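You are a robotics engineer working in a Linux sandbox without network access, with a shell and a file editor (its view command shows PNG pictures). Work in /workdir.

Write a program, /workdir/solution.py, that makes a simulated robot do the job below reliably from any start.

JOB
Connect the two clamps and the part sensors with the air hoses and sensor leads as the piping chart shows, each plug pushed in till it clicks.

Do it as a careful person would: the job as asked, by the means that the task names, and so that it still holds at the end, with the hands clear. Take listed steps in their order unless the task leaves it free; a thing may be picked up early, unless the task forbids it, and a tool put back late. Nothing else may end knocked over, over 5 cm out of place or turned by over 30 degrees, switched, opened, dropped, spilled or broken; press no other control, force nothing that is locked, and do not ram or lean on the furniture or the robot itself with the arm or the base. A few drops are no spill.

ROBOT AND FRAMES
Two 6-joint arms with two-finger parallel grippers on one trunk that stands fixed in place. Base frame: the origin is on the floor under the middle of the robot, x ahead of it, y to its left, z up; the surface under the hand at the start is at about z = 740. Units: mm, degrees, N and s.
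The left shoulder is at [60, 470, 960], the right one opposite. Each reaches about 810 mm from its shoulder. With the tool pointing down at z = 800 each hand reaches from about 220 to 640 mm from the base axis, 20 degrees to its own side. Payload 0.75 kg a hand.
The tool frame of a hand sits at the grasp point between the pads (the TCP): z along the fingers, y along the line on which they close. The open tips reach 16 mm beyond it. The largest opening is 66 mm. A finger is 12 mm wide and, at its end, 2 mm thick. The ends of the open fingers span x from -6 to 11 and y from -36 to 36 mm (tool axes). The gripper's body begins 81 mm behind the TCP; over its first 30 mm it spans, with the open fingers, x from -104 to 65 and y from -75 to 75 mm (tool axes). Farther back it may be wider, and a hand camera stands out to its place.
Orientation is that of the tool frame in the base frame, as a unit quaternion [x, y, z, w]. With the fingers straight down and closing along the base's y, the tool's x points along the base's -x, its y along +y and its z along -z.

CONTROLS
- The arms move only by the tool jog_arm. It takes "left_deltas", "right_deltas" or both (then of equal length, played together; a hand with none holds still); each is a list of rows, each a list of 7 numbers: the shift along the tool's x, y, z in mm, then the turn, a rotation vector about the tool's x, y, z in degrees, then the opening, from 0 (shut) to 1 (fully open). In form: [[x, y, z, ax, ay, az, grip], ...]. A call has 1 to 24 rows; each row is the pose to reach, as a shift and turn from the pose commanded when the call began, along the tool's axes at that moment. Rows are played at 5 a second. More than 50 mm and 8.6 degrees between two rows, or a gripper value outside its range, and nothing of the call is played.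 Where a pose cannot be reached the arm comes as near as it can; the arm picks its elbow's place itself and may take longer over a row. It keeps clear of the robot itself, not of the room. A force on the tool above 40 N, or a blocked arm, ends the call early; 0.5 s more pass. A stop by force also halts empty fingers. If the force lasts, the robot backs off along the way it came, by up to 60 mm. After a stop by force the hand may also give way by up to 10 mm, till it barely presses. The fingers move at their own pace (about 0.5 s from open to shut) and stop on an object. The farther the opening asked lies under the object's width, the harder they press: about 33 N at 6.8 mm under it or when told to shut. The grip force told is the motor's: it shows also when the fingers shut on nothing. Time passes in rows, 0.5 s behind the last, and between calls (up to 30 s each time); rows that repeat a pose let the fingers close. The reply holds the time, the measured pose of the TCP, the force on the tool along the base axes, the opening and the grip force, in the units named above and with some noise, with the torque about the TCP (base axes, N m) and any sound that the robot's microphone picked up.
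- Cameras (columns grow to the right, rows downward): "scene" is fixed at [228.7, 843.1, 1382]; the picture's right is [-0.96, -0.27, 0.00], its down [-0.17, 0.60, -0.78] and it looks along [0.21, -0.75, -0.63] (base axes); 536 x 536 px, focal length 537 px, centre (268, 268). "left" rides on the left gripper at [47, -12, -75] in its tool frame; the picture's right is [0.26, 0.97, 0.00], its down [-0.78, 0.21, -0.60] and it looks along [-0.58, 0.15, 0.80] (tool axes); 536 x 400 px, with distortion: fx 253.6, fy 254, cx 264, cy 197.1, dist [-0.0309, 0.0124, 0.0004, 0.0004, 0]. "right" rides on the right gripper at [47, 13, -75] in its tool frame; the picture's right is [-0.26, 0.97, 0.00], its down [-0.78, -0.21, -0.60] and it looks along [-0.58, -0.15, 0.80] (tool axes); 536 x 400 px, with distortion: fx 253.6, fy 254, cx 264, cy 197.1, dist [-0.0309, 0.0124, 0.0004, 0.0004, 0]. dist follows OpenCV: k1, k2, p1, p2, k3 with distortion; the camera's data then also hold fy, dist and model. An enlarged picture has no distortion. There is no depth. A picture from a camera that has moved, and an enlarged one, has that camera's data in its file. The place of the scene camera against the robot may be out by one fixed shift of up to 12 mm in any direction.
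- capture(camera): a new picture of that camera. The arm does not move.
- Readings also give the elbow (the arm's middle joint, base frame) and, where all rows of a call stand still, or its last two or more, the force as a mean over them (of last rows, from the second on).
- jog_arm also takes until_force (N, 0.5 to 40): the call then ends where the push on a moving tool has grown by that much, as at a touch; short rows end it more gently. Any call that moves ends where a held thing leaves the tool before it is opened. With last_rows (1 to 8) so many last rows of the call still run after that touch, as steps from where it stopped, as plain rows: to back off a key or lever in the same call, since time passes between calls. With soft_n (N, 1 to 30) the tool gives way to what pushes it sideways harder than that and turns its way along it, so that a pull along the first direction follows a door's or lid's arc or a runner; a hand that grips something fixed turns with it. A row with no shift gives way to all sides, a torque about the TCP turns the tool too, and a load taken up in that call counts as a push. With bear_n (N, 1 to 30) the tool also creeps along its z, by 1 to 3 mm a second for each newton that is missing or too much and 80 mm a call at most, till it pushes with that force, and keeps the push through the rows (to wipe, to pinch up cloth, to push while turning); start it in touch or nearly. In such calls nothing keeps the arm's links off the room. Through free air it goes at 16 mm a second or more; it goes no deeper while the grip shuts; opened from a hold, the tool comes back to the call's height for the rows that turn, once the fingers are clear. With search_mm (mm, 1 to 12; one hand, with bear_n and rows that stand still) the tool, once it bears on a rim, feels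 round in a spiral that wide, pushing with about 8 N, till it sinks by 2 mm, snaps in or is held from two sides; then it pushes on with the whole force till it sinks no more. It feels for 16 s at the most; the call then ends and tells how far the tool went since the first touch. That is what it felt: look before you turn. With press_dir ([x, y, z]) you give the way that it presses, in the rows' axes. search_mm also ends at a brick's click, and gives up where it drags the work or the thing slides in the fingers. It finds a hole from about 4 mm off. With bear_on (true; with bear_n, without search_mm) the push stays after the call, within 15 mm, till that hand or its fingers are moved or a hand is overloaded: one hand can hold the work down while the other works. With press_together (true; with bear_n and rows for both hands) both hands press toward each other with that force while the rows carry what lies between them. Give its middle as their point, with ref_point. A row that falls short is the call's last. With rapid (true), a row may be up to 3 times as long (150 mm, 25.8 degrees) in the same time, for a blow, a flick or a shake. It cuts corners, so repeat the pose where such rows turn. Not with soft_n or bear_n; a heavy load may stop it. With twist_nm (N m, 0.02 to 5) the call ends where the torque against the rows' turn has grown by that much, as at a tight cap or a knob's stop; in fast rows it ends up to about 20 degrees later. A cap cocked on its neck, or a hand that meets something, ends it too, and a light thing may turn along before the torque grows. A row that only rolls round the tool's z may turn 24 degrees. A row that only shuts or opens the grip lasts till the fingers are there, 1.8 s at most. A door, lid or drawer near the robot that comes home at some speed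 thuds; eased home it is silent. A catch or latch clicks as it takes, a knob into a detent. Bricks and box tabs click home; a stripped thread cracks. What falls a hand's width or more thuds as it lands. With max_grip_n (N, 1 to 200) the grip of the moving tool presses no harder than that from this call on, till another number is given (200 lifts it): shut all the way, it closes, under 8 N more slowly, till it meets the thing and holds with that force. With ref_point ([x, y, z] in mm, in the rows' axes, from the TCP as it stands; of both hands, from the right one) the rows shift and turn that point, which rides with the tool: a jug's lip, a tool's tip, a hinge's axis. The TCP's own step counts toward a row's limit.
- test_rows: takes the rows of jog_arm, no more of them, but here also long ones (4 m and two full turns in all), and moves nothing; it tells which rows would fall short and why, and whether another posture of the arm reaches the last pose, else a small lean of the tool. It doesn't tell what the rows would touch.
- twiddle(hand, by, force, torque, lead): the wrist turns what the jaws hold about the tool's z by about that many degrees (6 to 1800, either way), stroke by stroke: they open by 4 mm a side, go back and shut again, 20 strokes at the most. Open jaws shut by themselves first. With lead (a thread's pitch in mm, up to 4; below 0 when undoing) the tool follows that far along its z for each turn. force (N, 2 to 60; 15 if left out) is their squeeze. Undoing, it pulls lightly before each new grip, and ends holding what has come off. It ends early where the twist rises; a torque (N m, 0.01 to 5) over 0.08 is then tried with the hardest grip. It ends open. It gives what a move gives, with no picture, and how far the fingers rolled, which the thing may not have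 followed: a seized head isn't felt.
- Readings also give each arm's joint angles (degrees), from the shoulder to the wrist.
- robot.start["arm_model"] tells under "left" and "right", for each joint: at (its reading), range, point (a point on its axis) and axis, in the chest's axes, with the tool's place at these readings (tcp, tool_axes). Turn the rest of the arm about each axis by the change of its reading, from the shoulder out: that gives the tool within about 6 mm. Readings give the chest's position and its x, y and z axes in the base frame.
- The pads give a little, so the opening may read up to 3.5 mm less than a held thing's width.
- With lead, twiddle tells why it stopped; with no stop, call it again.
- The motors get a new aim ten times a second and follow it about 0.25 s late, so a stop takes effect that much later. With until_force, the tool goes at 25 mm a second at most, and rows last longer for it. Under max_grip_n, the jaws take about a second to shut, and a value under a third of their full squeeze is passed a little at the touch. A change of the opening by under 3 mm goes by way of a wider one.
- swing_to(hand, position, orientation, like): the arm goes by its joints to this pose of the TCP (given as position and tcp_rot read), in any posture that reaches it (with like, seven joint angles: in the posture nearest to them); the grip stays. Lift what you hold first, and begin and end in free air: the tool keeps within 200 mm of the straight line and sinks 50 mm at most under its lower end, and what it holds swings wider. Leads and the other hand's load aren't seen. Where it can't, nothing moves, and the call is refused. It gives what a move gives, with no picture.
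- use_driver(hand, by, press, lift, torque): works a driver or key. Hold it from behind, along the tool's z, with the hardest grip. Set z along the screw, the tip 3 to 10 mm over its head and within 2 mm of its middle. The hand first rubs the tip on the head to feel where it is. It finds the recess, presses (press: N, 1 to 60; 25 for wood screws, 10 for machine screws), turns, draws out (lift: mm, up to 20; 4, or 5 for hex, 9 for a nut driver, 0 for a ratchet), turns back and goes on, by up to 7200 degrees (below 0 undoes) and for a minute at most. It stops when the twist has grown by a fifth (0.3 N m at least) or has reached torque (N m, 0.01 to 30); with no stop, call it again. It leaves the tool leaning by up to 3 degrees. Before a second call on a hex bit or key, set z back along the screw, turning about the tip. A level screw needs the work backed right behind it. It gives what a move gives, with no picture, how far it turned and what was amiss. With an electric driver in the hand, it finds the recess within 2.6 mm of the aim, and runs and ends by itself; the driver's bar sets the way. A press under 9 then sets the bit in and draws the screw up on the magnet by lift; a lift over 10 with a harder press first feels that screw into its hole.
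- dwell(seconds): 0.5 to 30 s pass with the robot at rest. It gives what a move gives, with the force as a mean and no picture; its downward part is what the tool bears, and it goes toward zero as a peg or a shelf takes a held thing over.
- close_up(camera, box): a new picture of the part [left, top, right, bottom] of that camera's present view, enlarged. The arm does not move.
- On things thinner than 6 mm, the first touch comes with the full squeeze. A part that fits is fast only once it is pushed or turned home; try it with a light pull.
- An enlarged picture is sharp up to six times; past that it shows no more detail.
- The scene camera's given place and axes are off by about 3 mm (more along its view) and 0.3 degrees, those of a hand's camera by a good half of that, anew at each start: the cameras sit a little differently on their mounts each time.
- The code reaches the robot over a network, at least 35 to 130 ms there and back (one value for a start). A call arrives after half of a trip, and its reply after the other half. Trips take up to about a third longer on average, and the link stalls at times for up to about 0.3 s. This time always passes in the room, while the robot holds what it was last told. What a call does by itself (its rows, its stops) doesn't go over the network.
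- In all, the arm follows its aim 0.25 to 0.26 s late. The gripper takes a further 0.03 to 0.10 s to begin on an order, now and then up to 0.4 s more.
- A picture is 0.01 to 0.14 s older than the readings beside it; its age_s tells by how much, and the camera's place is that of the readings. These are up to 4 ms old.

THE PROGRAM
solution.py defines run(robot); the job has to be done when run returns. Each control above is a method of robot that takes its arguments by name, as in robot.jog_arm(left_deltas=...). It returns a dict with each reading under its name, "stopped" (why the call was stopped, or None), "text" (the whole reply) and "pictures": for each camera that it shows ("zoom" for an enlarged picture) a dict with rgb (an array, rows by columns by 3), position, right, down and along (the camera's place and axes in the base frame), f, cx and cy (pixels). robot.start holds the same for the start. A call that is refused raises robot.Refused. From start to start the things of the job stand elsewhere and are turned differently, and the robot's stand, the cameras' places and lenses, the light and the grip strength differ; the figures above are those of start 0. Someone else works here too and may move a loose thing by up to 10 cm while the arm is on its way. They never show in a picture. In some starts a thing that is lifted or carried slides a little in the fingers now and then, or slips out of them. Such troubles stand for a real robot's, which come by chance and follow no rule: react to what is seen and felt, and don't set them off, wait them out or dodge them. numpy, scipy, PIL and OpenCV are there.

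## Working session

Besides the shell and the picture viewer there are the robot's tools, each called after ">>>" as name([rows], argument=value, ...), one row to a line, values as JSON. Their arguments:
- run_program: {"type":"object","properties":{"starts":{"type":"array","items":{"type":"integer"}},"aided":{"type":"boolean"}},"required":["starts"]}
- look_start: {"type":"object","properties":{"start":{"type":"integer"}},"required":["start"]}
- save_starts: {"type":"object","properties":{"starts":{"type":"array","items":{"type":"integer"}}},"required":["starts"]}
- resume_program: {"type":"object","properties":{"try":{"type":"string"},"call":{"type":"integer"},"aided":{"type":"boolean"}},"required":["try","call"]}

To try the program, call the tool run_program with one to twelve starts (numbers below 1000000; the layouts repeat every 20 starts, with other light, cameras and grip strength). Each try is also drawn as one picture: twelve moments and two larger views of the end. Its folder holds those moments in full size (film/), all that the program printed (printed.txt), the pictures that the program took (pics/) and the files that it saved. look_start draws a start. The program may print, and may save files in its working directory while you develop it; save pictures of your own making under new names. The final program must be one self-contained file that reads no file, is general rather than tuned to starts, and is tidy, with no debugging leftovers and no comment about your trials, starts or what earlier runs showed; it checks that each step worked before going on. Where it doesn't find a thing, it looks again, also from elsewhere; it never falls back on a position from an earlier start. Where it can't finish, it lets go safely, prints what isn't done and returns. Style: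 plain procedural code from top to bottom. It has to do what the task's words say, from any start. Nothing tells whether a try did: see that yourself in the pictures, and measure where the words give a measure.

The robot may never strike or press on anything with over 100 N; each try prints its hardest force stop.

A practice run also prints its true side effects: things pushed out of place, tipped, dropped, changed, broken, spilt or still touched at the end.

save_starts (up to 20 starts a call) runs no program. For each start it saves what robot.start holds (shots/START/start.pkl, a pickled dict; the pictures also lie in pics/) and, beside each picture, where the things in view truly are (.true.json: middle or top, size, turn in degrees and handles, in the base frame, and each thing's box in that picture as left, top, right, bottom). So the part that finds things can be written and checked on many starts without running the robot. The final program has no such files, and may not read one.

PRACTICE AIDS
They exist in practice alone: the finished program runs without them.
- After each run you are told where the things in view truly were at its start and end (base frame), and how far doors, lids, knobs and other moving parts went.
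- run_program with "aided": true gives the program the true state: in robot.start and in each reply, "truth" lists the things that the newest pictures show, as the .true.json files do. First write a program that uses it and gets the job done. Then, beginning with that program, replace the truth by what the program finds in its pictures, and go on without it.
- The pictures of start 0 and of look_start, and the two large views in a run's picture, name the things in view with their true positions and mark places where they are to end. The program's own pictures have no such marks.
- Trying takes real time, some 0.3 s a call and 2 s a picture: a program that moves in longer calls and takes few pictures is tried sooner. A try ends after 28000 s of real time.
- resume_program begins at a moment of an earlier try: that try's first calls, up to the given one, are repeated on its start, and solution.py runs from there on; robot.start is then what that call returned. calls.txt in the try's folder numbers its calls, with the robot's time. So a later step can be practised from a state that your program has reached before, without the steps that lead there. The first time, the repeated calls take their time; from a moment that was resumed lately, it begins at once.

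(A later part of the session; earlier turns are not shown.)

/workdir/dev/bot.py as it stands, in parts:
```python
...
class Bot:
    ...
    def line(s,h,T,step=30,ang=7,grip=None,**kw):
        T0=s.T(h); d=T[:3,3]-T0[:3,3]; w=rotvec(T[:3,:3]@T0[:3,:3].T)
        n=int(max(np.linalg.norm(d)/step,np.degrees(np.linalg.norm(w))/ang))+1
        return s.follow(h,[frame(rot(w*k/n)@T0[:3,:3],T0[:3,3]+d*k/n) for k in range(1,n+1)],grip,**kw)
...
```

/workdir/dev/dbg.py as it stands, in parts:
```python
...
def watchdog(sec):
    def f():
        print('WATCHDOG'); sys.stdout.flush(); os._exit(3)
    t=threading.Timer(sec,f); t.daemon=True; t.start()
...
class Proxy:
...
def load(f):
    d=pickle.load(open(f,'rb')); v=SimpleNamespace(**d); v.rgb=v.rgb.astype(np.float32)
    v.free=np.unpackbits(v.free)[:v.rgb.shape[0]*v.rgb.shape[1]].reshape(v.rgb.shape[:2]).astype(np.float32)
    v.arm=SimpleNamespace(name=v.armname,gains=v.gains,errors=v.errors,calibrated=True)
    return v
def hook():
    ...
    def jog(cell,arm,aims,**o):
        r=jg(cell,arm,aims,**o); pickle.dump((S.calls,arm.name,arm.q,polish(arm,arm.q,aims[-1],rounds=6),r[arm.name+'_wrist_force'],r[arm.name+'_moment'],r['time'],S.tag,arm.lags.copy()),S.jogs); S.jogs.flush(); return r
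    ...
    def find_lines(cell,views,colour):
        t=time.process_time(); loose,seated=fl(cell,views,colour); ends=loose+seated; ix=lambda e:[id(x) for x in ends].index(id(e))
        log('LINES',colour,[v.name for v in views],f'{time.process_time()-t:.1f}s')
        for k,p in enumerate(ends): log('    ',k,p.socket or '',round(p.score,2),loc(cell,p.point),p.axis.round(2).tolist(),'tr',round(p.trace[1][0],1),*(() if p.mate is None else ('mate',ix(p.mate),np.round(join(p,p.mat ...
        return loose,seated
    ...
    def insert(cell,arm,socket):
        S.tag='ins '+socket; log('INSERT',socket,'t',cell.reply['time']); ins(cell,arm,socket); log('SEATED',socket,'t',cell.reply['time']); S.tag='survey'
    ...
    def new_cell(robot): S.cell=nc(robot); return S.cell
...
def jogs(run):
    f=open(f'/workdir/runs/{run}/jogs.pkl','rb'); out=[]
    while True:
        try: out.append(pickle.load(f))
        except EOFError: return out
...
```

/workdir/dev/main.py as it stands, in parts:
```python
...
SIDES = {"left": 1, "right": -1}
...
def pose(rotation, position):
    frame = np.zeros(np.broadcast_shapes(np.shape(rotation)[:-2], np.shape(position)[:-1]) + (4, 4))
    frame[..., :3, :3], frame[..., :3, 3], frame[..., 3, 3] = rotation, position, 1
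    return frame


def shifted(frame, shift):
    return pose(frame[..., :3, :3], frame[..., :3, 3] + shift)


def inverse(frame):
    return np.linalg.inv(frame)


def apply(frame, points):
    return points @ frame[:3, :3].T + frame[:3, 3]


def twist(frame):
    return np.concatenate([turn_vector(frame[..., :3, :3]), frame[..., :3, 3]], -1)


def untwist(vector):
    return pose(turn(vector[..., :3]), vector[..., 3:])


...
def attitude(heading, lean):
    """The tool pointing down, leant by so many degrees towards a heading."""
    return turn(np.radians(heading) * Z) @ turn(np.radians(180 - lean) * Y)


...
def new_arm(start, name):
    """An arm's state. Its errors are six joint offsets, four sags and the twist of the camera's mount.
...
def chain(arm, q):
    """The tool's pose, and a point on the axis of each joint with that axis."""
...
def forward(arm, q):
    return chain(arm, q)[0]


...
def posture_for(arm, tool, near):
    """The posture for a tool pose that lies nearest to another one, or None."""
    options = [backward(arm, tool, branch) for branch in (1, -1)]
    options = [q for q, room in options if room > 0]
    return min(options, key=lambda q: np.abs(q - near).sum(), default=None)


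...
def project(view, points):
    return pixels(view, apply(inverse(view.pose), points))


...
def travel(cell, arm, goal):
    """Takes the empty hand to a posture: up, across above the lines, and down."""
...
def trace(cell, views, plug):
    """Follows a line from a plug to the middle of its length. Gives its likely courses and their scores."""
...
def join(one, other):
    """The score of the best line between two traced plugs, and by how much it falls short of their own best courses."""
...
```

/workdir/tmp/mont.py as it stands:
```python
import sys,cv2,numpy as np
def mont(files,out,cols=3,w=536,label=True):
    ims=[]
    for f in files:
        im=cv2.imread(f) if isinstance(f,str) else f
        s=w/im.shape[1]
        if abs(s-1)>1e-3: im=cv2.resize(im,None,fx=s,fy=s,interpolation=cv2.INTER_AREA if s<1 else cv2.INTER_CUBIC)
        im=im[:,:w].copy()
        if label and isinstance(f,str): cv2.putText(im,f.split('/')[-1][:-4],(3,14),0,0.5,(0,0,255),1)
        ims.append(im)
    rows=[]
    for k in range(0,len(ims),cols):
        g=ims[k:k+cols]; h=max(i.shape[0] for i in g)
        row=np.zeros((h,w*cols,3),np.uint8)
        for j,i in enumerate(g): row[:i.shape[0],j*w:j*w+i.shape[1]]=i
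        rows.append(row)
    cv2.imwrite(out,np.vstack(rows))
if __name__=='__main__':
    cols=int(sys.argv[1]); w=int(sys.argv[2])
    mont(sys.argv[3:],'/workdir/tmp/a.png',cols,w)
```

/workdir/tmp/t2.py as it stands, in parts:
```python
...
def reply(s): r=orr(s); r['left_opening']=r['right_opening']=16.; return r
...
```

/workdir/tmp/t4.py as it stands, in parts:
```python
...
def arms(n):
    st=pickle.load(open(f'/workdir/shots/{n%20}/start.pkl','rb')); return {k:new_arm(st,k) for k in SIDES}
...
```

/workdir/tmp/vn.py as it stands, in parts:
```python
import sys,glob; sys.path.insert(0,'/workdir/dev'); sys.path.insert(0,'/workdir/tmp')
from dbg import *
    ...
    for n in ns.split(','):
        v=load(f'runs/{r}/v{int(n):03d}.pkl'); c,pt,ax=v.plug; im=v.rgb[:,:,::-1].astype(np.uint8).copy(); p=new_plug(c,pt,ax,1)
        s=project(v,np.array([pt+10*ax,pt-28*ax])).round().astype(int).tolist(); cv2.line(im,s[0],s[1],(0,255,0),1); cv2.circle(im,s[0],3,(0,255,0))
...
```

View /workdir/tmp/a.png

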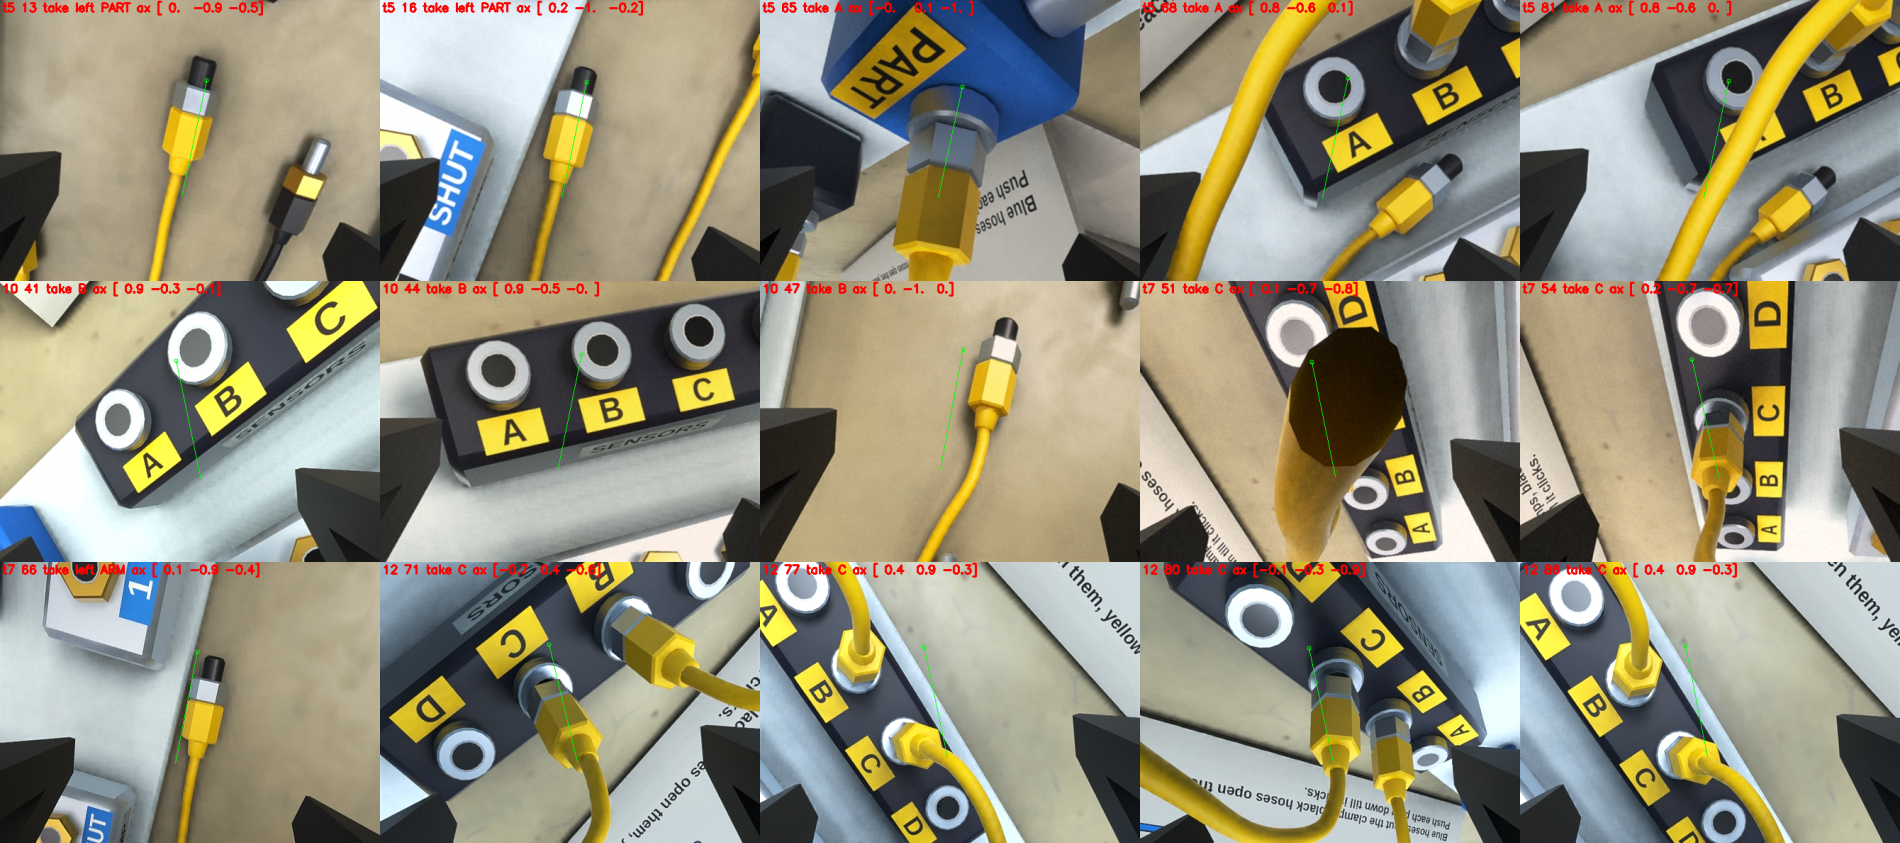

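```bash
cd /workdir && cat > tmp/t8.py <<'E'
import sys,glob; sys.path.insert(0,'/workdir/dev'); sys.path.insert(0,'/workdir/tmp')
from dbg import *
from mont import mont
def mkcell(views):
    v=views[-1]; P=v.plate; return SimpleNamespace(plate=P,place=np.r_[P[:3,3],0],seated=list(getattr(v,'seated',[])))
ims=[]
for a in sys.argv[2:]:
    r,ns,*cs=a.split(':'); views=[load(f'runs/{r}/v{int(n):03d}.pkl') for n in ns.split(',')]; cell=mkcell(views)
    out=[v.rgb[:,:,::-1].astype(np.uint8).copy() for v in views]
    print(a,[getattr(v,'rims',0) for v in views],cell.seated)
    for c in cs or ['yellow']:
        t=time.time(); loose,seated=find_lines(cell,views,c); ends=loose+seated; ix=lambda e:[id(x) for x in ends].index(id(e))
        for k,p in enumerate(ends): print('   ',k,p.socket or '',round(p.score,2),apply(inverse(cell.plate),p.point).round().astype(int).tolist(),p.axis.round(2).tolist(),'tr',round(p.trace[1][0],1),*(() if p.mate is None else ('mate',ix(p.mate),np.round(join(p,p.mate),1))))
        for v,im in zip(views,out):
            for k,p in enumerate(ends):
                cv2.polylines(im,[project(v,p.trace[0][0]).round().astype(np.int32)],False,(0,0,255) if p.mate else (255,0,255),1)
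                s=project(v,np.array([p.point+10*p.axis,p.point-28*p.axis])).round().astype(int).tolist()
                cv2.line(im,s[0],s[1],(0,255,0),1); cv2.putText(im,f'{k}',(s[0][0]+6,s[0][1]),0,0.5,(0,0,255),1)
    for v,im in zip(views,out): cv2.putText(im,f'{r[-2:]} {v.name} {v.armname[0]}',(3,14),0,0.5,(0,0,255),1)
    ims+=out
mont(ims,'tmp/a.png',int(sys.argv[1]),480)
E
timeout 300 python3 tmp/t8.py 4 019_start5:11,12 019_start5:14,15 019_start10:45,46 019_start7:64,65 019_start7:21,22 019_start10:39,40
```

```text
019_start5:11,12 [147, 218] []
    0  0.8 [-112, -58, 11] [-0.02, 0.97, -0.23] tr 6.1
    1  0.74 [-90, 105, 9] [0.19, -0.98, -0.06] tr 13.9 mate 4 [22.5  1.5]
    2  0.61 [-157, 30, 51] [0.01, -0.88, -0.48] tr 6.1 mate 3 [12.  0.]
    3  0.43 [-176, 357, 68] [0.01, 1.0, -0.0] tr 5.9 mate 2 [12.  0.]
    4  0.39 [-75, 467, 23] [0.29, 0.96, 0.04] tr 10.1 mate 1 [22.5  1.5]
019_start5:14,15 [230, 223] []
    0  0.92 [-156, 30, 9] [0.0, -1.0, -0.03] tr 13.4 mate 1 [26.7  0. ]
    1  0.83 [-161, 413, 10] [-0.01, 1.0, -0.02] tr 13.3 mate 0 [26.7  0. ]
    2  0.78 [-171, -15, 11] [-0.17, 0.75, -0.63] tr 1.9
    3  0.76 [-88, 109, 19] [0.19, -0.97, -0.11] tr 12.2
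    4  0.67 [-90, 118, 52] [0.17, -0.97, -0.2] tr 6.4 mate 6 [11.4  5.2]
    5  0.36 [-55, 235, 53] [0.16, -0.99, 0.03] tr 6.0
    6  0.3 [-84, 430, 56] [0.24, 0.96, 0.1] tr 10.3 mate 4 [11.4  5.2]
    7  0.25 [20, 55, 60] [0.49, -0.62, -0.61] tr 8.7
019_start10:45,46 [117, 62] ['left PART']
    0  0.91 [-129, 378, 10] [0.65, 0.76, -0.01] tr 8.4
    1  0.56 [-136, 378, 62] [0.56, 0.65, -0.51] tr 6.1
    2  0.33 [34, 183, 87] [0.11, 0.23, -0.97] tr 4.7
    3  0.29 [-139, 48, 48] [0.01, -1.0, 0.04] tr 7.9 mate 6 [13.3  2. ]
    4  0.28 [-61, 296, 59] [-0.11, 0.94, 0.33] tr -4.9
    5  0.27 [23, 184, 81] [0.21, 0.07, -0.98] tr 2.9
    6 left PART 1.0 [40, 162, 52] [-0.0, -0.0, -1.0] tr 7.4 mate 3 [13.3  2. ]
019_start7:64,65 [115, 211] ['left PART', 'right PART']
    0  0.64 [-87, 80, 65] [0.08, -0.9, -0.43] tr 7.2 mate 1 [10.7  3.7]
    1  0.46 [-122, 371, 7] [-0.84, 0.47, -0.28] tr 7.3 mate 0 [10.7  3.7]
    2  0.39 [-176, -21, 12] [0.08, 0.71, -0.7] tr 4.2
    3  0.38 [-67, 262, 123] [-0.98, 0.17, 0.06] tr 6.5
    4  0.32 [20, 151, 95] [-0.17, -0.12, -0.98] tr 8.2
    5 left PART 1.0 [40, 162, 52] [-0.0, -0.0, -1.0] tr 8.8
    6 right PART 1.0 [40, -162, 52] [-0.0, -0.0, -1.0] tr 0.0
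019_start7:21,22 [341, 379] ['left PART']
    0  0.66 [-93, -6, 8] [-0.03, 0.99, -0.1] tr 11.1 mate 5 [12.7  4.7]
    1  0.64 [-178, -19, 9] [-0.15, 0.98, -0.14] tr 9.6 mate 4 [13.2  4.3]
    2  0.63 [-122, 369, 9] [-0.76, 0.53, -0.37] tr 13.6 mate 7 [21.6  1.4]
    3  0.57 [-115, 458, 9] [-0.11, 0.99, -0.05] tr 13.1
    4  0.52 [-170, -18, 20] [-0.56, 0.3, -0.77] tr 7.9 mate 1 [13.2  4.3]
    5  0.39 [-91, -11, 14] [-0.37, 0.24, -0.9] tr 6.2 mate 0 [12.7  4.7]
    6  0.36 [-51, 241, 58] [-0.15, -0.87, -0.47] tr 4.9
    7 left PART 1.0 [40, 162, 52] [-0.0, -0.0, -1.0] tr 9.4 mate 2 [21.6  1.4]
019_start10:39,40 [281, 106] ['left PART']
    0  0.84 [-129, 375, 10] [0.47, 0.8, -0.37] tr 7.0
    1  0.46 [32, 28, 57] [0.95, -0.32, -0.05] tr 9.2 mate 4 [14.6  2.1]
    2  0.42 [62, 136, 17] [-0.04, 0.62, -0.79] tr 7.2 mate 3 [12.3  3.4]
    3  0.33 [-206, 218, 11] [-0.64, 0.29, -0.71] tr 8.4 mate 2 [12.3  3.4]
    4 left PART 1.0 [40, 162, 52] [-0.0, -0.0, -1.0] tr 7.5 mate 1 [14.6  2.1]
```

View /workdir/tmp/a.png

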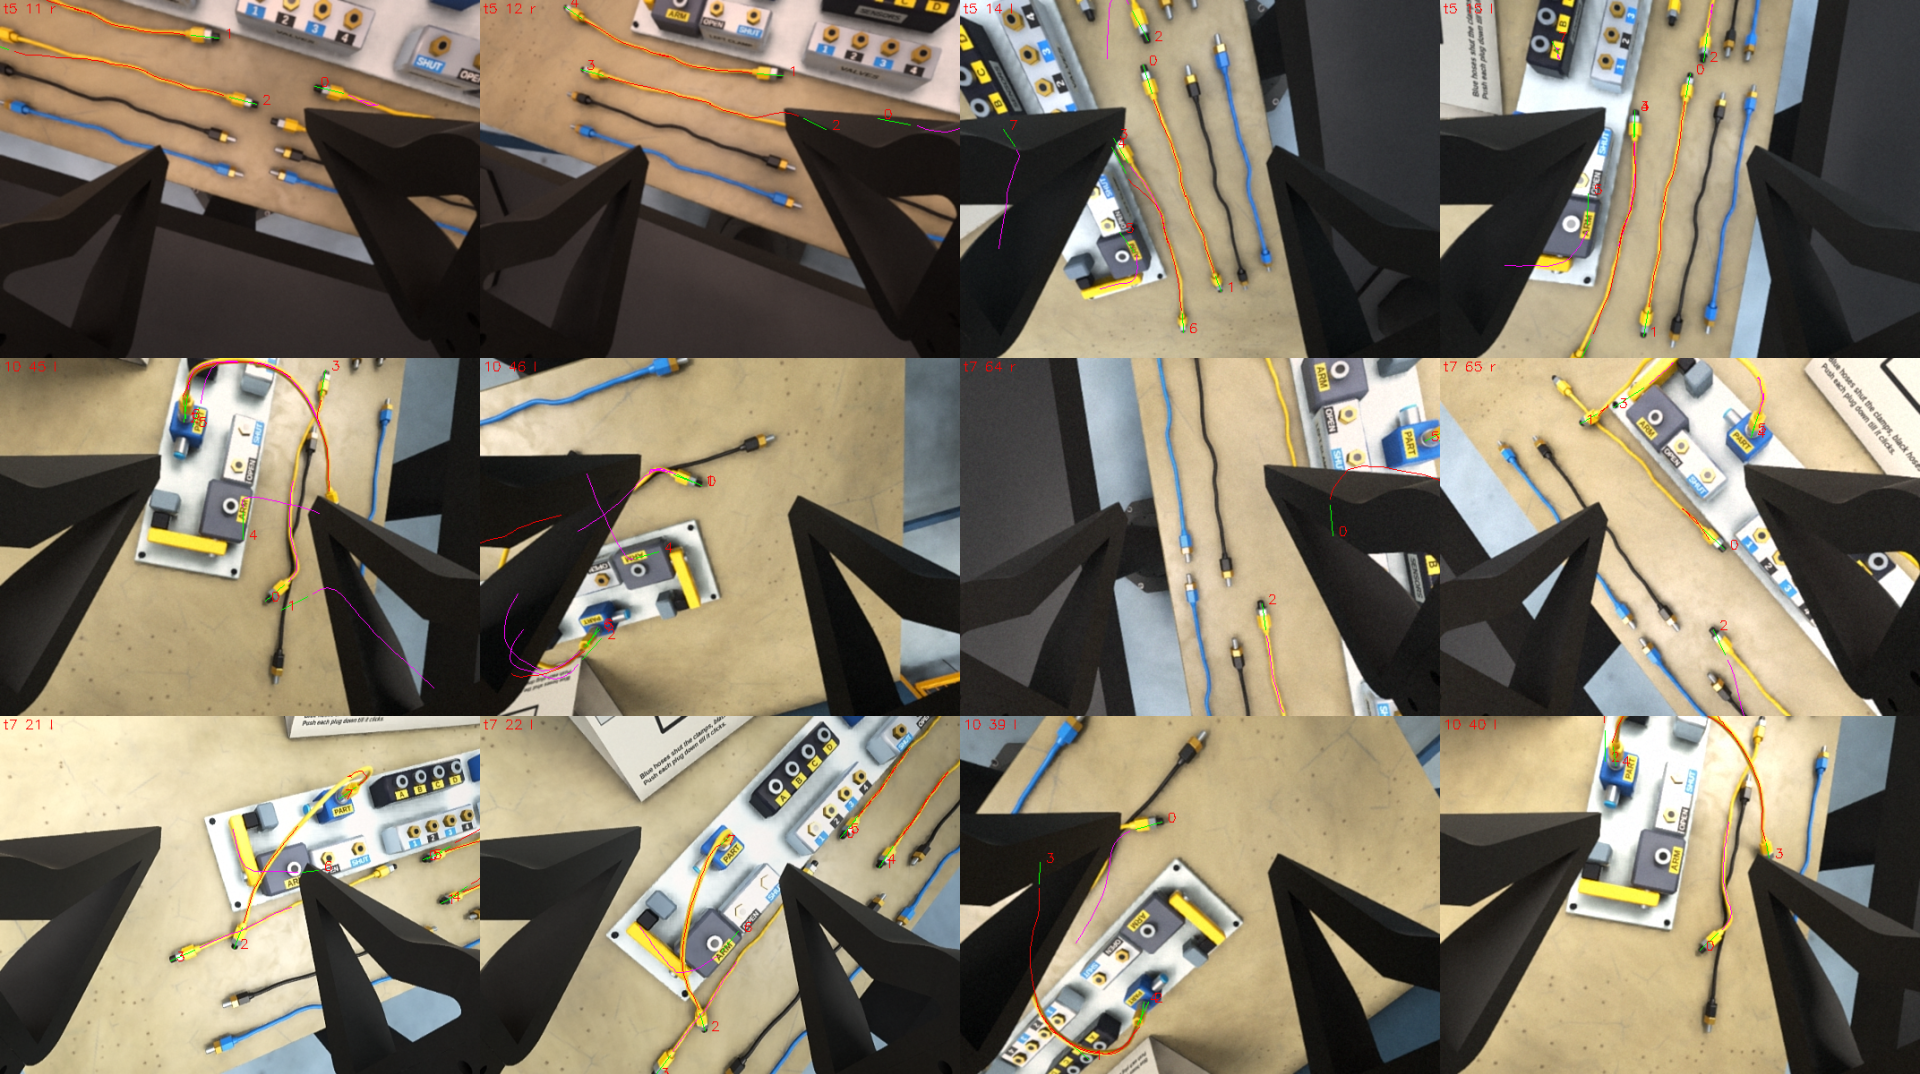

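```bash
cd /workdir && awk '/c160 v46/{p=1} p{print} /c216 /{exit}' runs/019_start12/log.txt | grep -v "held\|drive" | sed 's/array//g; s/  */ /g; s/, /,/g' | cut -d']' -f2- | cut -c1-125 | head -48
```

```text
 INSERT C t 269.3
 socket 0.51 (([-1.7,1.2,-0.8]),'TIP',([ 1.5,-4.6,9.5]))
 inch h 5.0 err [-0.2,0.2,-0.7] tilt [0.4,0.0] dq [0.05,0.38,-0.05,-1.63,0.79,2.1] F [-2.1,-2.3,3.1]
 socket 0.57 (([-1.6,1.1,-0.9]),'TIP',([-0.6,-0. ,4.2]))
 inch h 3.0 err [-1.1,-0.1,-1.4] tilt [0.3,-0.2] dq [0.03,0.25,0.04,-0.38,-0.02,0.39] F [-3.3,-2.4,2.2]
 inch h 1.5 err [1.1,1.2,1.6] tilt [0.8,0.1] dq [-0.02,0.23,-0.49,-0.47,0.12,0.5] F [-6.3,-6.6,2.8]
 inch h 1.0 err [0.9,0.5,1.2] tilt [0.6,0.1] dq [0.0,0.08,-0.11,0.55,0.15,-0.32] F [-5.5,-6.3,2.0]
 inch h 1.0 err [0.7,-1.6,0.8] tilt [0.3,-0.4] dq [0.02,0.01,-0.2,1.29,0.55,-1.4] F [-4.9,-6.7,2.5]
 inch h 1.0 err [-0.4,-0.3,-0.1] tilt [-0.1,0.4] dq [0.02,0.0,-0.0,0.47,-0.26,0.55] F [-6.0,-6.4,2.8]
 inch h -4.0 err [0.4,2.1,3.6] tilt [0.7,-0.1] dq [0.15,0.45,-0.09,-2.22,-0.11,1.17] F [-1.8,-1.6,2.1]
 socket 0.62 (([-1.4,1. ,-0.6]),'TIP',([0.,2.,0.]))
 socket 0.5 (([-1.5,1.4,-0.7]),'TIP',([ 1.4,2.4,14.5]))
 inch h 5.0 err [0.9,0.4,1.7] tilt [-0.3,0.4] dq [-0.4,0.06,0.58,-0.31,-1.65,-0.29] F [-0.1,0.7,0.8]
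 socket 0.54 (([-1.5,1. ,-0.9]),'TIP',([0.6,0.5,6.8]))
 inch h 3.0 err [-0.8,-0.1,-1.1] tilt [-0.6,-0.4] dq [-0.24,0.06,0.75,-1.38,-1.19,-0.0] F [-0.8,1.5,1.0]
 inch h 1.5 err [-0.2,-1.9,-2.1] tilt [-0.7,-0.7] dq [-0.19,0.18,0.03,0.06,-0.19,-0.37] F [-3.5,-3.3,2.1]
 inch h 1.0 err [-0.4,-0.1,-1.6] tilt [-0.8,-0.3] dq [-0.14,-0.1,0.2,-0.73,-0.9,0.57] F [4.4,5.5,-5.2]
 inch h -4.0 err [-0.2,-0.1,3.3] tilt [-0.7,-0.3] dq [-0.41,-0.35,0.87,-2.37,-1.48,1.37] F [1.2,4.3,-2.8]
 socket 0.63 (([-1.4,1.1,-0.8]),'TIP',([-0.4,0.1,-0.8]))
 socket 0.49 (([-1.8,1. ,-0.5]),'TIP',([ 1. ,-1.6,15. ]))
 inch h 5.0 err [-1.4,-1.2,-2.6] tilt [-0.1,-0.1] dq [0.03,0.48,0.04,-0.05,0.02,0.56] F [-2.5,-3.1,2.3]
 socket 0.6 (([-1.5,1.2,-0.8]),'TIP',([-1.7,-1.3,2.8]))
 inch h 3.0 err [-0.2,0.2,-0.0] tilt [0.7,0.3] dq [0.01,0.27,-0.0,-2.5,0.06,2.55] F [-0.8,-2.4,2.7]
 inch h 1.5 err [0.2,1.2,1.1] tilt [1.0,0.3] dq [0.0,0.14,0.0,-1.14,-0.13,0.81] F [-2.1,-1.0,1.8]
 inch h 1.0 err [0.1,0.5,0.2] tilt [1.0,0.2] dq [0.01,0.14,-0.01,0.02,0.16,-0.03] F [-1.3,-1.4,2.8]
 inch h 1.0 err [-0.7,-0.2,-1.2] tilt [0.5,-0.1] dq [0.02,0.04,-0.12,1.36,0.01,-1.31] F [-2.4,-1.8,2.2]
 inch h 1.0 err [-0.2,-0.0,-0.8] tilt [0.6,0.0] dq [-0.02,0.01,-0.02,-0.37,0.0,0.44] F [-3.3,-3.1,2.1]
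 inch h -4.0 err [0.2,0.3,3.4] tilt [1.0,0.2] dq [0.08,0.23,0.0,-1.14,0.3,1.26] F [-4.9,-3.9,6.5]
 socket 0.62 (([-1.4,1.2,-0.9]),'TIP',([ 0. ,0.1,-0.5]))
 socket 0.45 (([-1.3,1.1,-0.7]),'TIP',([ 0.8,1.2,16.8]))
 inch h 5.0 err [0.1,-0.4,0.4] tilt [-0.4,-0.1] dq [-0.01,0.15,-0.05,1.5,-0.18,-1.57] F [-7.0,-5.3,2.5]
 socket 0.54 (([-1.5,0.8,-0.8]),'TIP',([ 0.3,-0.4,5.2]))
 inch h 3.0 err [0.7,-0.2,0.4] tilt [-0.4,-0.1] dq [0.0,0.31,-0.27,0.11,0.03,-0.12] F [-6.9,-4.8,1.6]
 inch h 1.5 err [0.8,-0.3,-0.4] tilt [-0.4,-0.2] dq [-0.02,0.28,-0.1,-0.3,-0.04,0.23] F [-3.5,-4.2,3.3]
 inch h 1.0 err [-0.5,-0.7,-1.5] tilt [-0.9,-0.6] dq [0.02,0.0,-0.02,1.24,-0.09,-1.38] F [-5.5,-4.2,3.5]
 inch h 1.0 err [0.8,0.6,0.4] tilt [-0.5,-0.1] dq [-0.03,-0.0,-0.09,-1.04,-0.11,1.14] F [-0.7,-0.1,1.6]
 inch h 1.0 err [1.0,0.8,0.6] tilt [-0.4,-0.1] dq [0.01,0.03,-0.04,-0.17,0.03,0.13] F [-2.0,-2.1,2.4]
 inch h -4.0 err [0.2,1.9,3.4] tilt [-0.8,0.9] dq [0.02,0.19,-0.02,-0.08,-0.2,1.32] F [-0.2,0.2,1.3]
 socket 0.61 (([-1.6,0.9,-0.8]),'TIP',([ 0.5,2. ,-0.5]))
 socket 0.51 (([-1.5,1.1,-0.8]),'TIP',([ 0.9,1. ,16.9]))
 inch h 5.0 err [0.5,0.8,0.4] tilt [-0.0,0.2] dq [0.0,0.62,0.02,-1.29,0.01,1.46] F [1.6,-0.4,1.6]
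 socket 0.55 (([-1.7,1.1,-0.8]),'TIP',([0.4,1. ,5.5]))
 inch h 3.0 err [-1.1,-1.0,-2.3] tilt [-0.4,-0.2] dq [0.03,0.28,0.14,0.6,0.18,-0.55] F [-1.7,-2.7,1.7]
 inch h 1.5 err [0.4,0.5,1.6] tilt [0.3,0.1] dq [-0.02,-0.01,0.04,-1.94,0.02,1.73] F [0.4,0.4,2.2]
 inch h 1.0 err [-0.3,-0.3,-1.3] tilt [0.2,-0.6] dq [0.02,0.29,-0.02,0.13,-0.02,-0.76] F [-1.5,-2.5,2.1]
 inch h -4.0 err [-0.3,0.3,2.4] tilt [0.4,-0.4] dq [0.08,0.24,0.03,-1.06,0.22,1.32] F [-3.3,-2.9,4.0]
 socket 0.67 (([-1.7,1.1,-0.8]),'TIP',([-0.1,0.1,-1.5]))
 press 19 False tip [ 5.9 1.9 -7.9] F [-4.8,-2.7,14.7]
```

```bash
cd /workdir && cat > tmp/t9.py <<'E'
import sys,glob; sys.path.insert(0,'/workdir/dev')
from dbg import *
np.set_printoptions(precision=2)
for s in (5,10):
    st=pickle.load(open(f'shots/{s}/start.pkl','rb')); arms={n:new_arm(st,n) for n in SIDES}
    for mode in ('free','all'):
      for use in (3,6):
        A=[];B=[]
        for c,n,q,aq,F,Mo,t,tag,lags in jogs(f'015_start{s}'):
            if n!='left' or (mode=='free' and tag.startswith(('push','in '))) or abs(Mo[1])>0.6 or np.abs(aq-q).max()>0.06: continue
            tool,pts,ax=chain(arms[n],q); Jp=np.cross(ax,tool[:3,3]-pts)/1000; P=np.zeros((3,6)); P[:,:use]=np.linalg.pinv(Jp[:use])
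            A.append(np.c_[-P*(aq-q),-P]); B.append(F)
        A=np.vstack(A);B=np.concatenate(B); k=np.linalg.lstsq(A,B,rcond=None)[0]
        print(s,mode,use,len(B)//3,k[:6].round(),k[6:],'rms',np.std(B-A@k).round(2),'of',np.std(B).round(2))
E
timeout 200 python3 tmp/t9.py
```

```text
5 free 3 111 [27. 96. 70. -0.  0.  0.] [-0.06  0.   -0.52  0.    0.    0.  ] rms 1.97 of 3.3
5 free 6 111 [ 30. 110. 112.  59.  51.   0.] [-0.39  0.18 -0.43  0.7  -0.1  -0.  ] rms 1.87 of 3.3
5 all 3 144 [ 17. 132.  46.  -0.   0.   0.] [-0.05  0.13 -0.44  0.    0.    0.  ] rms 2.54 of 4.82
5 all 6 144 [  9. 144.  97.  -4. 116.   0.] [-0.33  0.4  -0.44  1.7   0.28 -0.  ] rms 2.44 of 4.82
10 free 3 116 [16. 98. 27.  0.  0.  0.] [-0.11 -0.18  0.    0.    0.    0.  ] rms 2.56 of 3.72
10 free 6 116 [ 72. 124. 113. 167. 181.   0.] [-0.36 -0.24  0.22  0.98 -0.65 -0.  ] rms 1.9 of 3.72
10 all 3 153 [ 25. 146.   3.   0.   0.   0.] [ 0.01 -0.11  0.06  0.    0.    0.  ] rms 2.85 of 5.34
10 all 6 153 [ 65. 147. 101. 180. 170.  -0.] [-0.17 -0.    0.05  0.45 -0.23 -0.  ] rms 2.12 of 5.34
```

```bash
cd /workdir && cat > solution.py <<'E'
import sys; sys.path.insert(0,'/workdir/dev')
from dbg import *
C=1/np.array([170,300,250,100,160,20.])/1000
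def run(robot):
    watchdog(420); hook(); cell=M.new_cell(Proxy(robot)); arm=cell.arms['left']; out=[]; rng=np.random.default_rng(1)
    for place,heading in (((520,620),0),((420,640),60),((480,600),-55)):
        tool=pose(attitude(heading,40),np.r_[place,800]); q=posture_for(arm,tool,arm.true_q)
        if q is None: print('none'); continue
        arm.opening=0; M.travel(cell,arm,q)
        M.jog(cell,arm,np.array([shifted(arm.aim,-5*k*Z) for k in range(1,19)]),until_force=9); print(cell.reply['stopped'],np.degrees(arm.q))
        q0=arm.q.copy()
        for fz,fx,fy in [(6,0,0),(12,0,0),(20,0,0),(27,0,0),(27,10,0),(27,0,10),(27,-10,0),(27,0,-10),(27,0,0),(20,0,0),(12,0,0),(20,8,8),(20,-8,-8),(20,8,-8),(20,-8,8),(6,0,0)]:
            tool,pts,ax=chain(arm,arm.q); tip=apply(tool,16*Z); order=q0+C*(np.cross(ax,tip-pts)@np.array([fx,fy,-fz]))
            aim=forward(arm,order); st=twist(inverse(arm.aim)@aim)
            r=M.jog(cell,arm,arm.aim@untwist(st*np.array([0.35,0.7,1,1,1,1])[:,None]))
            out.append((arm.q,order,r['left_wrist_force'],r['left_moment'],r['stopped'],(fx,fy,fz)))
            if r['stopped']: break
        M.jog(cell,arm,np.array([shifted(arm.aim,15*k*Z) for k in range(1,8)]))
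        pickle.dump(out,open('k.pkl','wb'))
E
cp solution.py dev/exp020.py
```

```text
(no output)
```

>>> run_program(starts=[7,12], aided=true)

```text
start 7: the program crashed; ended at 80 s after 41 calls; force stops 0; side effects: none; picture: runs/020_start7/film.png
truly, at the start (base frame, mm): blue air hose middle [295.0, 161.0, 744.0]; blue hose plug middle [299.0, 336.0, 748.0], turned -80.0 degrees; blue hose plug middle [291.0, -14.0, 748.0], turned -120.0 degrees; black air hose middle [350.0, 117.0, 744.0]; black hose plug middle [356.0, 292.0, 748.0], turned -129.0 degrees; black hose plug middle [345.0, -58.0, 748.0], turned -73.0 degrees; yellow sensor lead middle [396.0, 122.0, 744.0]; yellow sensor plug middle [396.0, 301.0, 748.0], turned -105.0 degrees; yellow sensor plug middle [396.0, -57.0, 748.0], turned -74.0 degrees; yellow sensor lead middle [461.0, 167.0, 744.0]; yellow sensor plug middle [450.0, 346.0, 748.0], turned -102.0 degrees; yellow sensor plug middle [473.0, -12.0, 748.0], turned -69.0 degrees; blue air hose middle [284.0, -255.0, 744.0]; blue hose plug middle [287.0, -80.0, 748.0], turned -80.0 degrees; blue hose plug middle [282.0, -430.0, 748.0], turned -119.0 degrees; black air hose middle [341.0, -359.0, 744.0]
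truly, at the end (base frame, mm): blue air hose middle [295.0, 161.0, 744.0]; blue hose plug middle [299.0, 336.0, 748.0], turned -80.0 degrees; blue hose plug middle [291.0, -14.0, 748.0], turned -120.0 degrees; black air hose middle [350.0, 117.0, 744.0]; black hose plug middle [356.0, 292.0, 748.0], turned -129.0 degrees; black hose plug middle [345.0, -58.0, 748.0], turned -73.0 degrees; yellow sensor lead middle [396.0, 122.0, 744.0]; yellow sensor plug middle [396.0, 301.0, 748.0], turned -105.0 degrees; yellow sensor plug middle [396.0, -57.0, 748.0], turned -74.0 degrees; yellow sensor lead middle [461.0, 167.0, 744.0]; yellow sensor plug middle [450.0, 346.0, 748.0], turned -102.0 degrees; yellow sensor plug middle [473.0, -12.0, 748.0], turned -69.0 degrees; blue air hose middle [284.0, -255.0, 744.0]; blue hose plug middle [287.0, -80.0, 748.0], turned -80.0 degrees; blue hose plug middle [282.0, -430.0, 748.0], turned -119.0 degrees; black air hose middle [341.0, -359.0, 744.0]
stopped in row 10 (left hand): the force on the tool changed by as much as was asked; the commanded pose now lies on the row's line, as far along as the tool got [ 24.   35.4 116.4  63.1 -18.4 -43.9]
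stopped in row 13 (left hand): the force on the tool changed by as much as was asked; the commanded pose now lies on the row's line, as far along as the tool got [  11.2   32.4  129.7  107.7   31.1 -151.8]
Traceback (most recent call last):
  File "/workdir/dev/main.py", line 199, in jog
    reply = cell.robot.jog_arm(**{arm.name + "_deltas": rows.tolist()}, **options)
  File "/workdir/dev/dbg.py", line 20, in g
    S.calls+=1; r=f(**kw)
                  ~^^^^^^
Refused: row 1 steps farther than a row can; nothing moved

During handling of the above exception, another exception occurred:

Traceback (most recent call last):
  File "solution.py", line 9, in run
    arm.opening=0; M.travel(cell,arm,q)
                   ~~~~~~~~^^^^^^^^^^^^
  File "/workdir/dev/main.py", line 591, in travel
    drive(cell, arm, [up, over, goal])
    ~~~~~^^^^^^^^^^^^^^^^^^^^^^^^^^^^^
  File "/workdir/dev/dbg.py", line 44, in drive
    a=arm.tool[:3,3].copy(); dr(cell,arm,postures,pace,free); g=forward(arm,postures[-1])
                             ~~^^^^^^^^^^^^^^^^^^^^^^^^^^^^^
  File "/workdir/dev/main.py", line 259, in drive
    follow(cell, arm, wanted - joint_error(arm, wanted, arm.errors), 6, free)
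    ~~~~~~^^^^^^^^^^^^^^^^^^^^^^^^^^^^^^^^^^^^^^^^^^^^^^^^^^^^^^^^^^^^^^^^^^^
  File "/workdir/dev/main.py", line 233, in follow
    reply = jog(cell, arm, np.array(aims[first:first + 24]))
  File "/workdir/dev/dbg.py", line 48, in jog
    r=jg(cell,arm,aims,**o); pickle.dump((S.calls,arm.name,arm.q,polish(arm,arm.q,aims[-1],rounds=6),r[arm.name+'_wrist_force'],r[arm.name+'_moment'],r['time'],S.tag,arm.lags.copy()),S.jogs); S.jogs.flush(); return r
  File "/workdir/dev/main.py", line 201, in jog
    raise Trouble(f"a move was refused: {refusal}")
main.Trouble: a move was refused: row 1 steps farther than a row can; nothing moved

start 12: the program ran to its end; ended at 119 s after 58 calls; force stops 0; side effects: none; picture: runs/020_start12/film.png
truly, at the start (base frame, mm): blue air hose middle [312.0, 175.0, 744.0]; blue hose plug middle [307.0, 350.0, 748.0], turned -77.0 degrees; blue hose plug middle [316.0, 0.0, 748.0], turned -117.0 degrees; black air hose middle [353.0, 172.0, 744.0]; black hose plug middle [353.0, 347.0, 748.0], turned -126.0 degrees; black hose plug middle [353.0, -3.0, 748.0], turned -74.0 degrees; yellow sensor lead middle [471.0, 236.0, 744.0]; yellow sensor plug middle [456.0, 57.0, 748.0], turned -78.0 degrees; yellow sensor lead middle [427.0, 218.0, 744.0]; yellow sensor plug middle [437.0, 397.0, 748.0], turned -109.0 degrees; yellow sensor plug middle [418.0, 40.0, 748.0], turned -76.0 degrees; blue air hose middle [316.0, -340.0, 744.0]; blue hose plug middle [310.0, -165.0, 748.0], turned -77.0 degrees; blue hose plug middle [323.0, -515.0, 748.0], turned -116.0 degrees; black air hose middle [278.0, -217.0, 744.0]; black hose plug middle [278.0, -43.0, 748.0], turned -127.0 degrees
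truly, at the end (base frame, mm): blue air hose middle [312.0, 175.0, 744.0]; blue hose plug middle [307.0, 350.0, 748.0], turned -77.0 degrees; blue hose plug middle [316.0, 0.0, 748.0], turned -117.0 degrees; black air hose middle [353.0, 172.0, 744.0]; black hose plug middle [353.0, 347.0, 748.0], turned -126.0 degrees; black hose plug middle [353.0, -3.0, 748.0], turned -74.0 degrees; yellow sensor lead middle [471.0, 236.0, 744.0]; yellow sensor plug middle [456.0, 57.0, 748.0], turned -78.0 degrees; yellow sensor lead middle [427.0, 218.0, 744.0]; yellow sensor plug middle [437.0, 397.0, 748.0], turned -109.0 degrees; yellow sensor plug middle [418.0, 40.0, 748.0], turned -76.0 degrees; blue air hose middle [316.0, -340.0, 744.0]; blue hose plug middle [310.0, -165.0, 748.0], turned -77.0 degrees; blue hose plug middle [323.0, -515.0, 748.0], turned -116.0 degrees; black air hose middle [278.0, -217.0, 744.0]; black hose plug middle [278.0, -43.0, 748.0], turned -127.0 degrees
stopped in row 9 (left hand): the force on the tool changed by as much as was asked; the commanded pose now lies on the row's line, as far along as the tool got [ 24.   33.7 117.1  65.  -17.7 -45.6]
stopped in row 11 (left hand): the force on the tool changed by as much as was asked; the commanded pose now lies on the row's line, as far along as the tool got [  11.    29.8  131.1  106.3   30.7 -149.9]
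stopped in row 9 (left hand): the force on the tool changed by as much as was asked; the commanded pose now lies on the row's line, as far along as the tool got [ 34.5  39.8 103.  125.7 -53.4 -51.2]
```

```bash
cd /workdir && cat > tmp/t9.py <<'E'
import sys,glob; sys.path.insert(0,'/workdir/dev')
from dbg import *
np.set_printoptions(precision=2)
for s in (7,12):
    st=pickle.load(open(f'shots/{s}/start.pkl','rb')); arm=new_arm(st,'left'); D=[];T=[]
    for k,(q,o,F,Mo,stop,f) in enumerate(pickle.load(open(f'runs/020_start{s}/k.pkl','rb'))):
        if stop: continue
        tool,pts,ax=chain(arm,q); tau=-((np.cross(ax,tool[:3,3]-pts)/1000)@np.array(F)+ax@np.array(Mo)); D.append(o-q); T.append(tau)
        if s==7 and k<32: print(f,F,np.degrees(o-q),tau)
    D,T=np.array(D),np.array(T)
    for j in range(6):
        k=np.polyfit(D[:,j],T[:,j],1); k2=np.polyfit(T[:,j],D[:,j],1)
        print(s,j,len(D),k.round(1),round(1/k2[0]),np.corrcoef(T[:,j],D[:,j])[0,1].round(2))
E
timeout 200 python3 tmp/t9.py
```

```text
(0, 0, 6) [0.1, 0.0, 2.7] [-0.01  0.61  0.46 -0.37  0.03  0.56] [-0.03  1.42  0.84  0.12  0.31  0.01]
(0, 0, 12) [-1.1, 1.1, 7.3] [ 0.13  1.22  0.82 -0.22 -0.07  0.72] [-0.62  3.54  1.8   0.22  0.59 -0.02]
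(0, 0, 20) [-0.1, 0.6, 14.4] [0.1  1.93 1.19 0.56 0.46 0.13] [-0.22  7.15  3.99  0.47  1.63  0.04]
(0, 0, 27) [1.0, -0.3, 17.4] [0.04 2.58 1.57 0.78 0.94 0.12] [0.17 8.69 4.99 0.64 1.97 0.11]
(10, 0, 27) [-5.5, 0.5, 18.2] [-0.45  2.12  0.89 -0.29  0.31  0.79] [-0.98  7.85  2.79  0.37  1.28  0.04]
(0, 10, 27) [2.1, -4.3, 19.1] [ 1.72  2.4   1.3  -0.32  1.17  1.05] [2.27 9.28 5.07 0.5  2.84 0.11]
(-10, 0, 27) [10.2, 1.4, 19.2] [0.51 3.02 2.46 0.38 1.36 1.24] [ 0.78 11.46  9.29  1.01  2.95  0.04]
(0, -10, 27) [3.9, 7.2, 17.4] [-1.58  2.77  1.98  1.04  0.38  0.02] [-2.81  9.81  7.32  1.    1.22  0.04]
(0, 0, 27) [-0.7, 1.5, 18.4] [0.03 2.56 1.63 0.29 0.9  0.73] [-0.74  9.09  5.    0.65  1.89  0.07]
(0, 0, 20) [1.1, 0.3, 12.2] [ 0.    1.92  1.37 -0.76  0.51  1.71] [0.09 6.34 3.87 0.45 1.6  0.03]
(0, 0, 12) [0.9, 1.2, 7.3] [ 0.06  1.16  0.81 -0.11  0.1   0.8 ] [-0.44  3.91  2.57  0.35  0.78  0.04]
(8, 8, 20) [-4.6, -3.5, 14.4] [ 1.    1.4   0.37 -0.58  0.37  0.7 ] [ 1.04  5.61  1.23  0.01  1.36 -0.  ]
(-8, -8, 20) [7.6, 4.6, 15.2] [-0.86  2.44  2.14  1.04  0.58  0.12] [-1.04  9.27  7.76  0.91  1.8  -0.  ]
(8, -8, 20) [-3.7, 5.1, 12.1] [-1.73  1.73  0.81  0.58 -0.07  0.2 ] [-2.88  5.69  2.73  0.48  0.22  0.02]
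(-8, 8, 20) [5.5, -2.3, 14.8] [1.73 2.14 1.52 0.26 1.38 0.42] [1.81 8.04 5.62 0.57 2.51 0.09]
(0, 0, 6) [0.6, 0.0, 2.9] [ 0.    0.65  0.47 -0.75 -0.14  1.09] [0.12 1.62 1.1  0.13 0.5  0.01]
(0, 0, 6) [1.2, 1.2, 1.1] [-0.32  0.63  0.21 -0.22  0.46 -0.24] [-0.37  0.78  0.86  0.01 -0.33  0.14]
(0, 0, 12) [2.4, 1.3, 4.9] [-0.32  1.09  0.45  0.51  0.08 -0.6 ] [-0.11  2.41  1.96 -0.25 -0.57  0.1 ]
(0, 0, 20) [4.5, 1.9, 9.2] [-0.36  1.67  0.66  0.07 -0.38 -0.17] [-0.17  4.53  3.65 -0.32 -1.01  0.33]
(0, 0, 27) [4.0, 3.4, 15.4] [-0.42  2.23  0.92 -0.06 -0.58 -0.1 ] [-0.78  6.85  4.63 -0.47 -2.    0.29]
(10, 0, 27) [-4.2, 3.5, 16.6] [-1.14  1.73 -0.06 -0.02 -0.49 -0.01] [-1.85  5.5   1.25  0.01 -1.89  0.07]
(0, 10, 27) [3.9, 1.1, 11.4] [ 0.1   1.74  0.71  0.12  0.16 -0.42] [ 0.18  5.14  3.62 -0.48 -1.06  0.18]
(-10, 0, 27) [9.1, 6.8, 14.2] [-0.56  2.26  1.65 -0.88 -0.67  0.63] [-1.08  7.49  6.77 -0.78 -2.09  0.35]
(0, -10, 27) [2.7, 11.2, 10.6] [-2.5   1.89  0.86  0.29 -1.23 -0.13] [-3.72  5.12  3.99 -0.08 -2.66  0.36]
(0, 0, 27) [5.1, 6.4, 7.3] [-1.38  1.8   0.6  -0.22 -0.39 -0.08] [-1.67  4.19  4.05 -0.24 -1.63  0.36]
(0, 0, 20) [2.6, 5.5, 3.5] [-1.38  1.32  0.36  0.26  0.   -0.25] [-1.65  2.2   2.28 -0.1  -1.21  0.2 ]
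(0, 0, 12) [1.0, 4.9, 1.9] [-1.28  0.72 -0.07  0.01  0.19 -0.31] [-1.53  1.08  1.13 -0.06 -0.8   0.02]
(8, 8, 20) [-5.2, 2.2, 3.6] [-0.86  0.87 -0.63  0.54  0.48 -0.66] [-1.62  0.33 -1.44  0.35 -0.84 -0.07]
(-8, -8, 20) [6.2, 9.0, 8.3] [-1.78  1.91  1.22  0.5  -0.51 -0.34] [-2.36  4.86  4.88 -0.34 -1.94  0.39]
(8, -8, 20) [-3.0, 10.4, 4.4] [-2.81  1.12 -0.38  1.05 -0.6  -0.83] [-4.05  1.47  0.39  0.25 -1.86  0.03]
(-8, 8, 20) [4.7, 1.3, 6.9] [ 0.09  1.71  0.67  0.45  0.47 -0.46] [ 0.23  3.63  3.25 -0.44 -0.75  0.16]
(0, 0, 6) [-1.7, 3.0, -0.9] [-1.38  0.25 -0.58  0.38  0.24 -0.6 ] [-1.33 -0.54 -0.57  0.22 -0.39  0.02]
7 0 32 [76.1 -0.1] 81 0.97
7 1 32 [247.8  -2.1] 269 0.96
7 2 32 [178.2   0.8] 198 0.95
7 3 32 [19.9  0.1] 124 0.4
7 4 32 [133.2  -0.3] 174 0.88
7 5 32 [-2.9  0.1] -49 -0.24
12 0 48 [74.1  0.1] 91 0.9
12 1 48 [222.3  -0.1] 241 0.96
12 2 48 [206.9  -0.6] 260 0.89
12 3 48 [38.1 -0. ] 160 0.49
12 4 48 [143.  -0.] 193 0.86
12 5 48 [-0.3 -0. ] -34 -0.1
```

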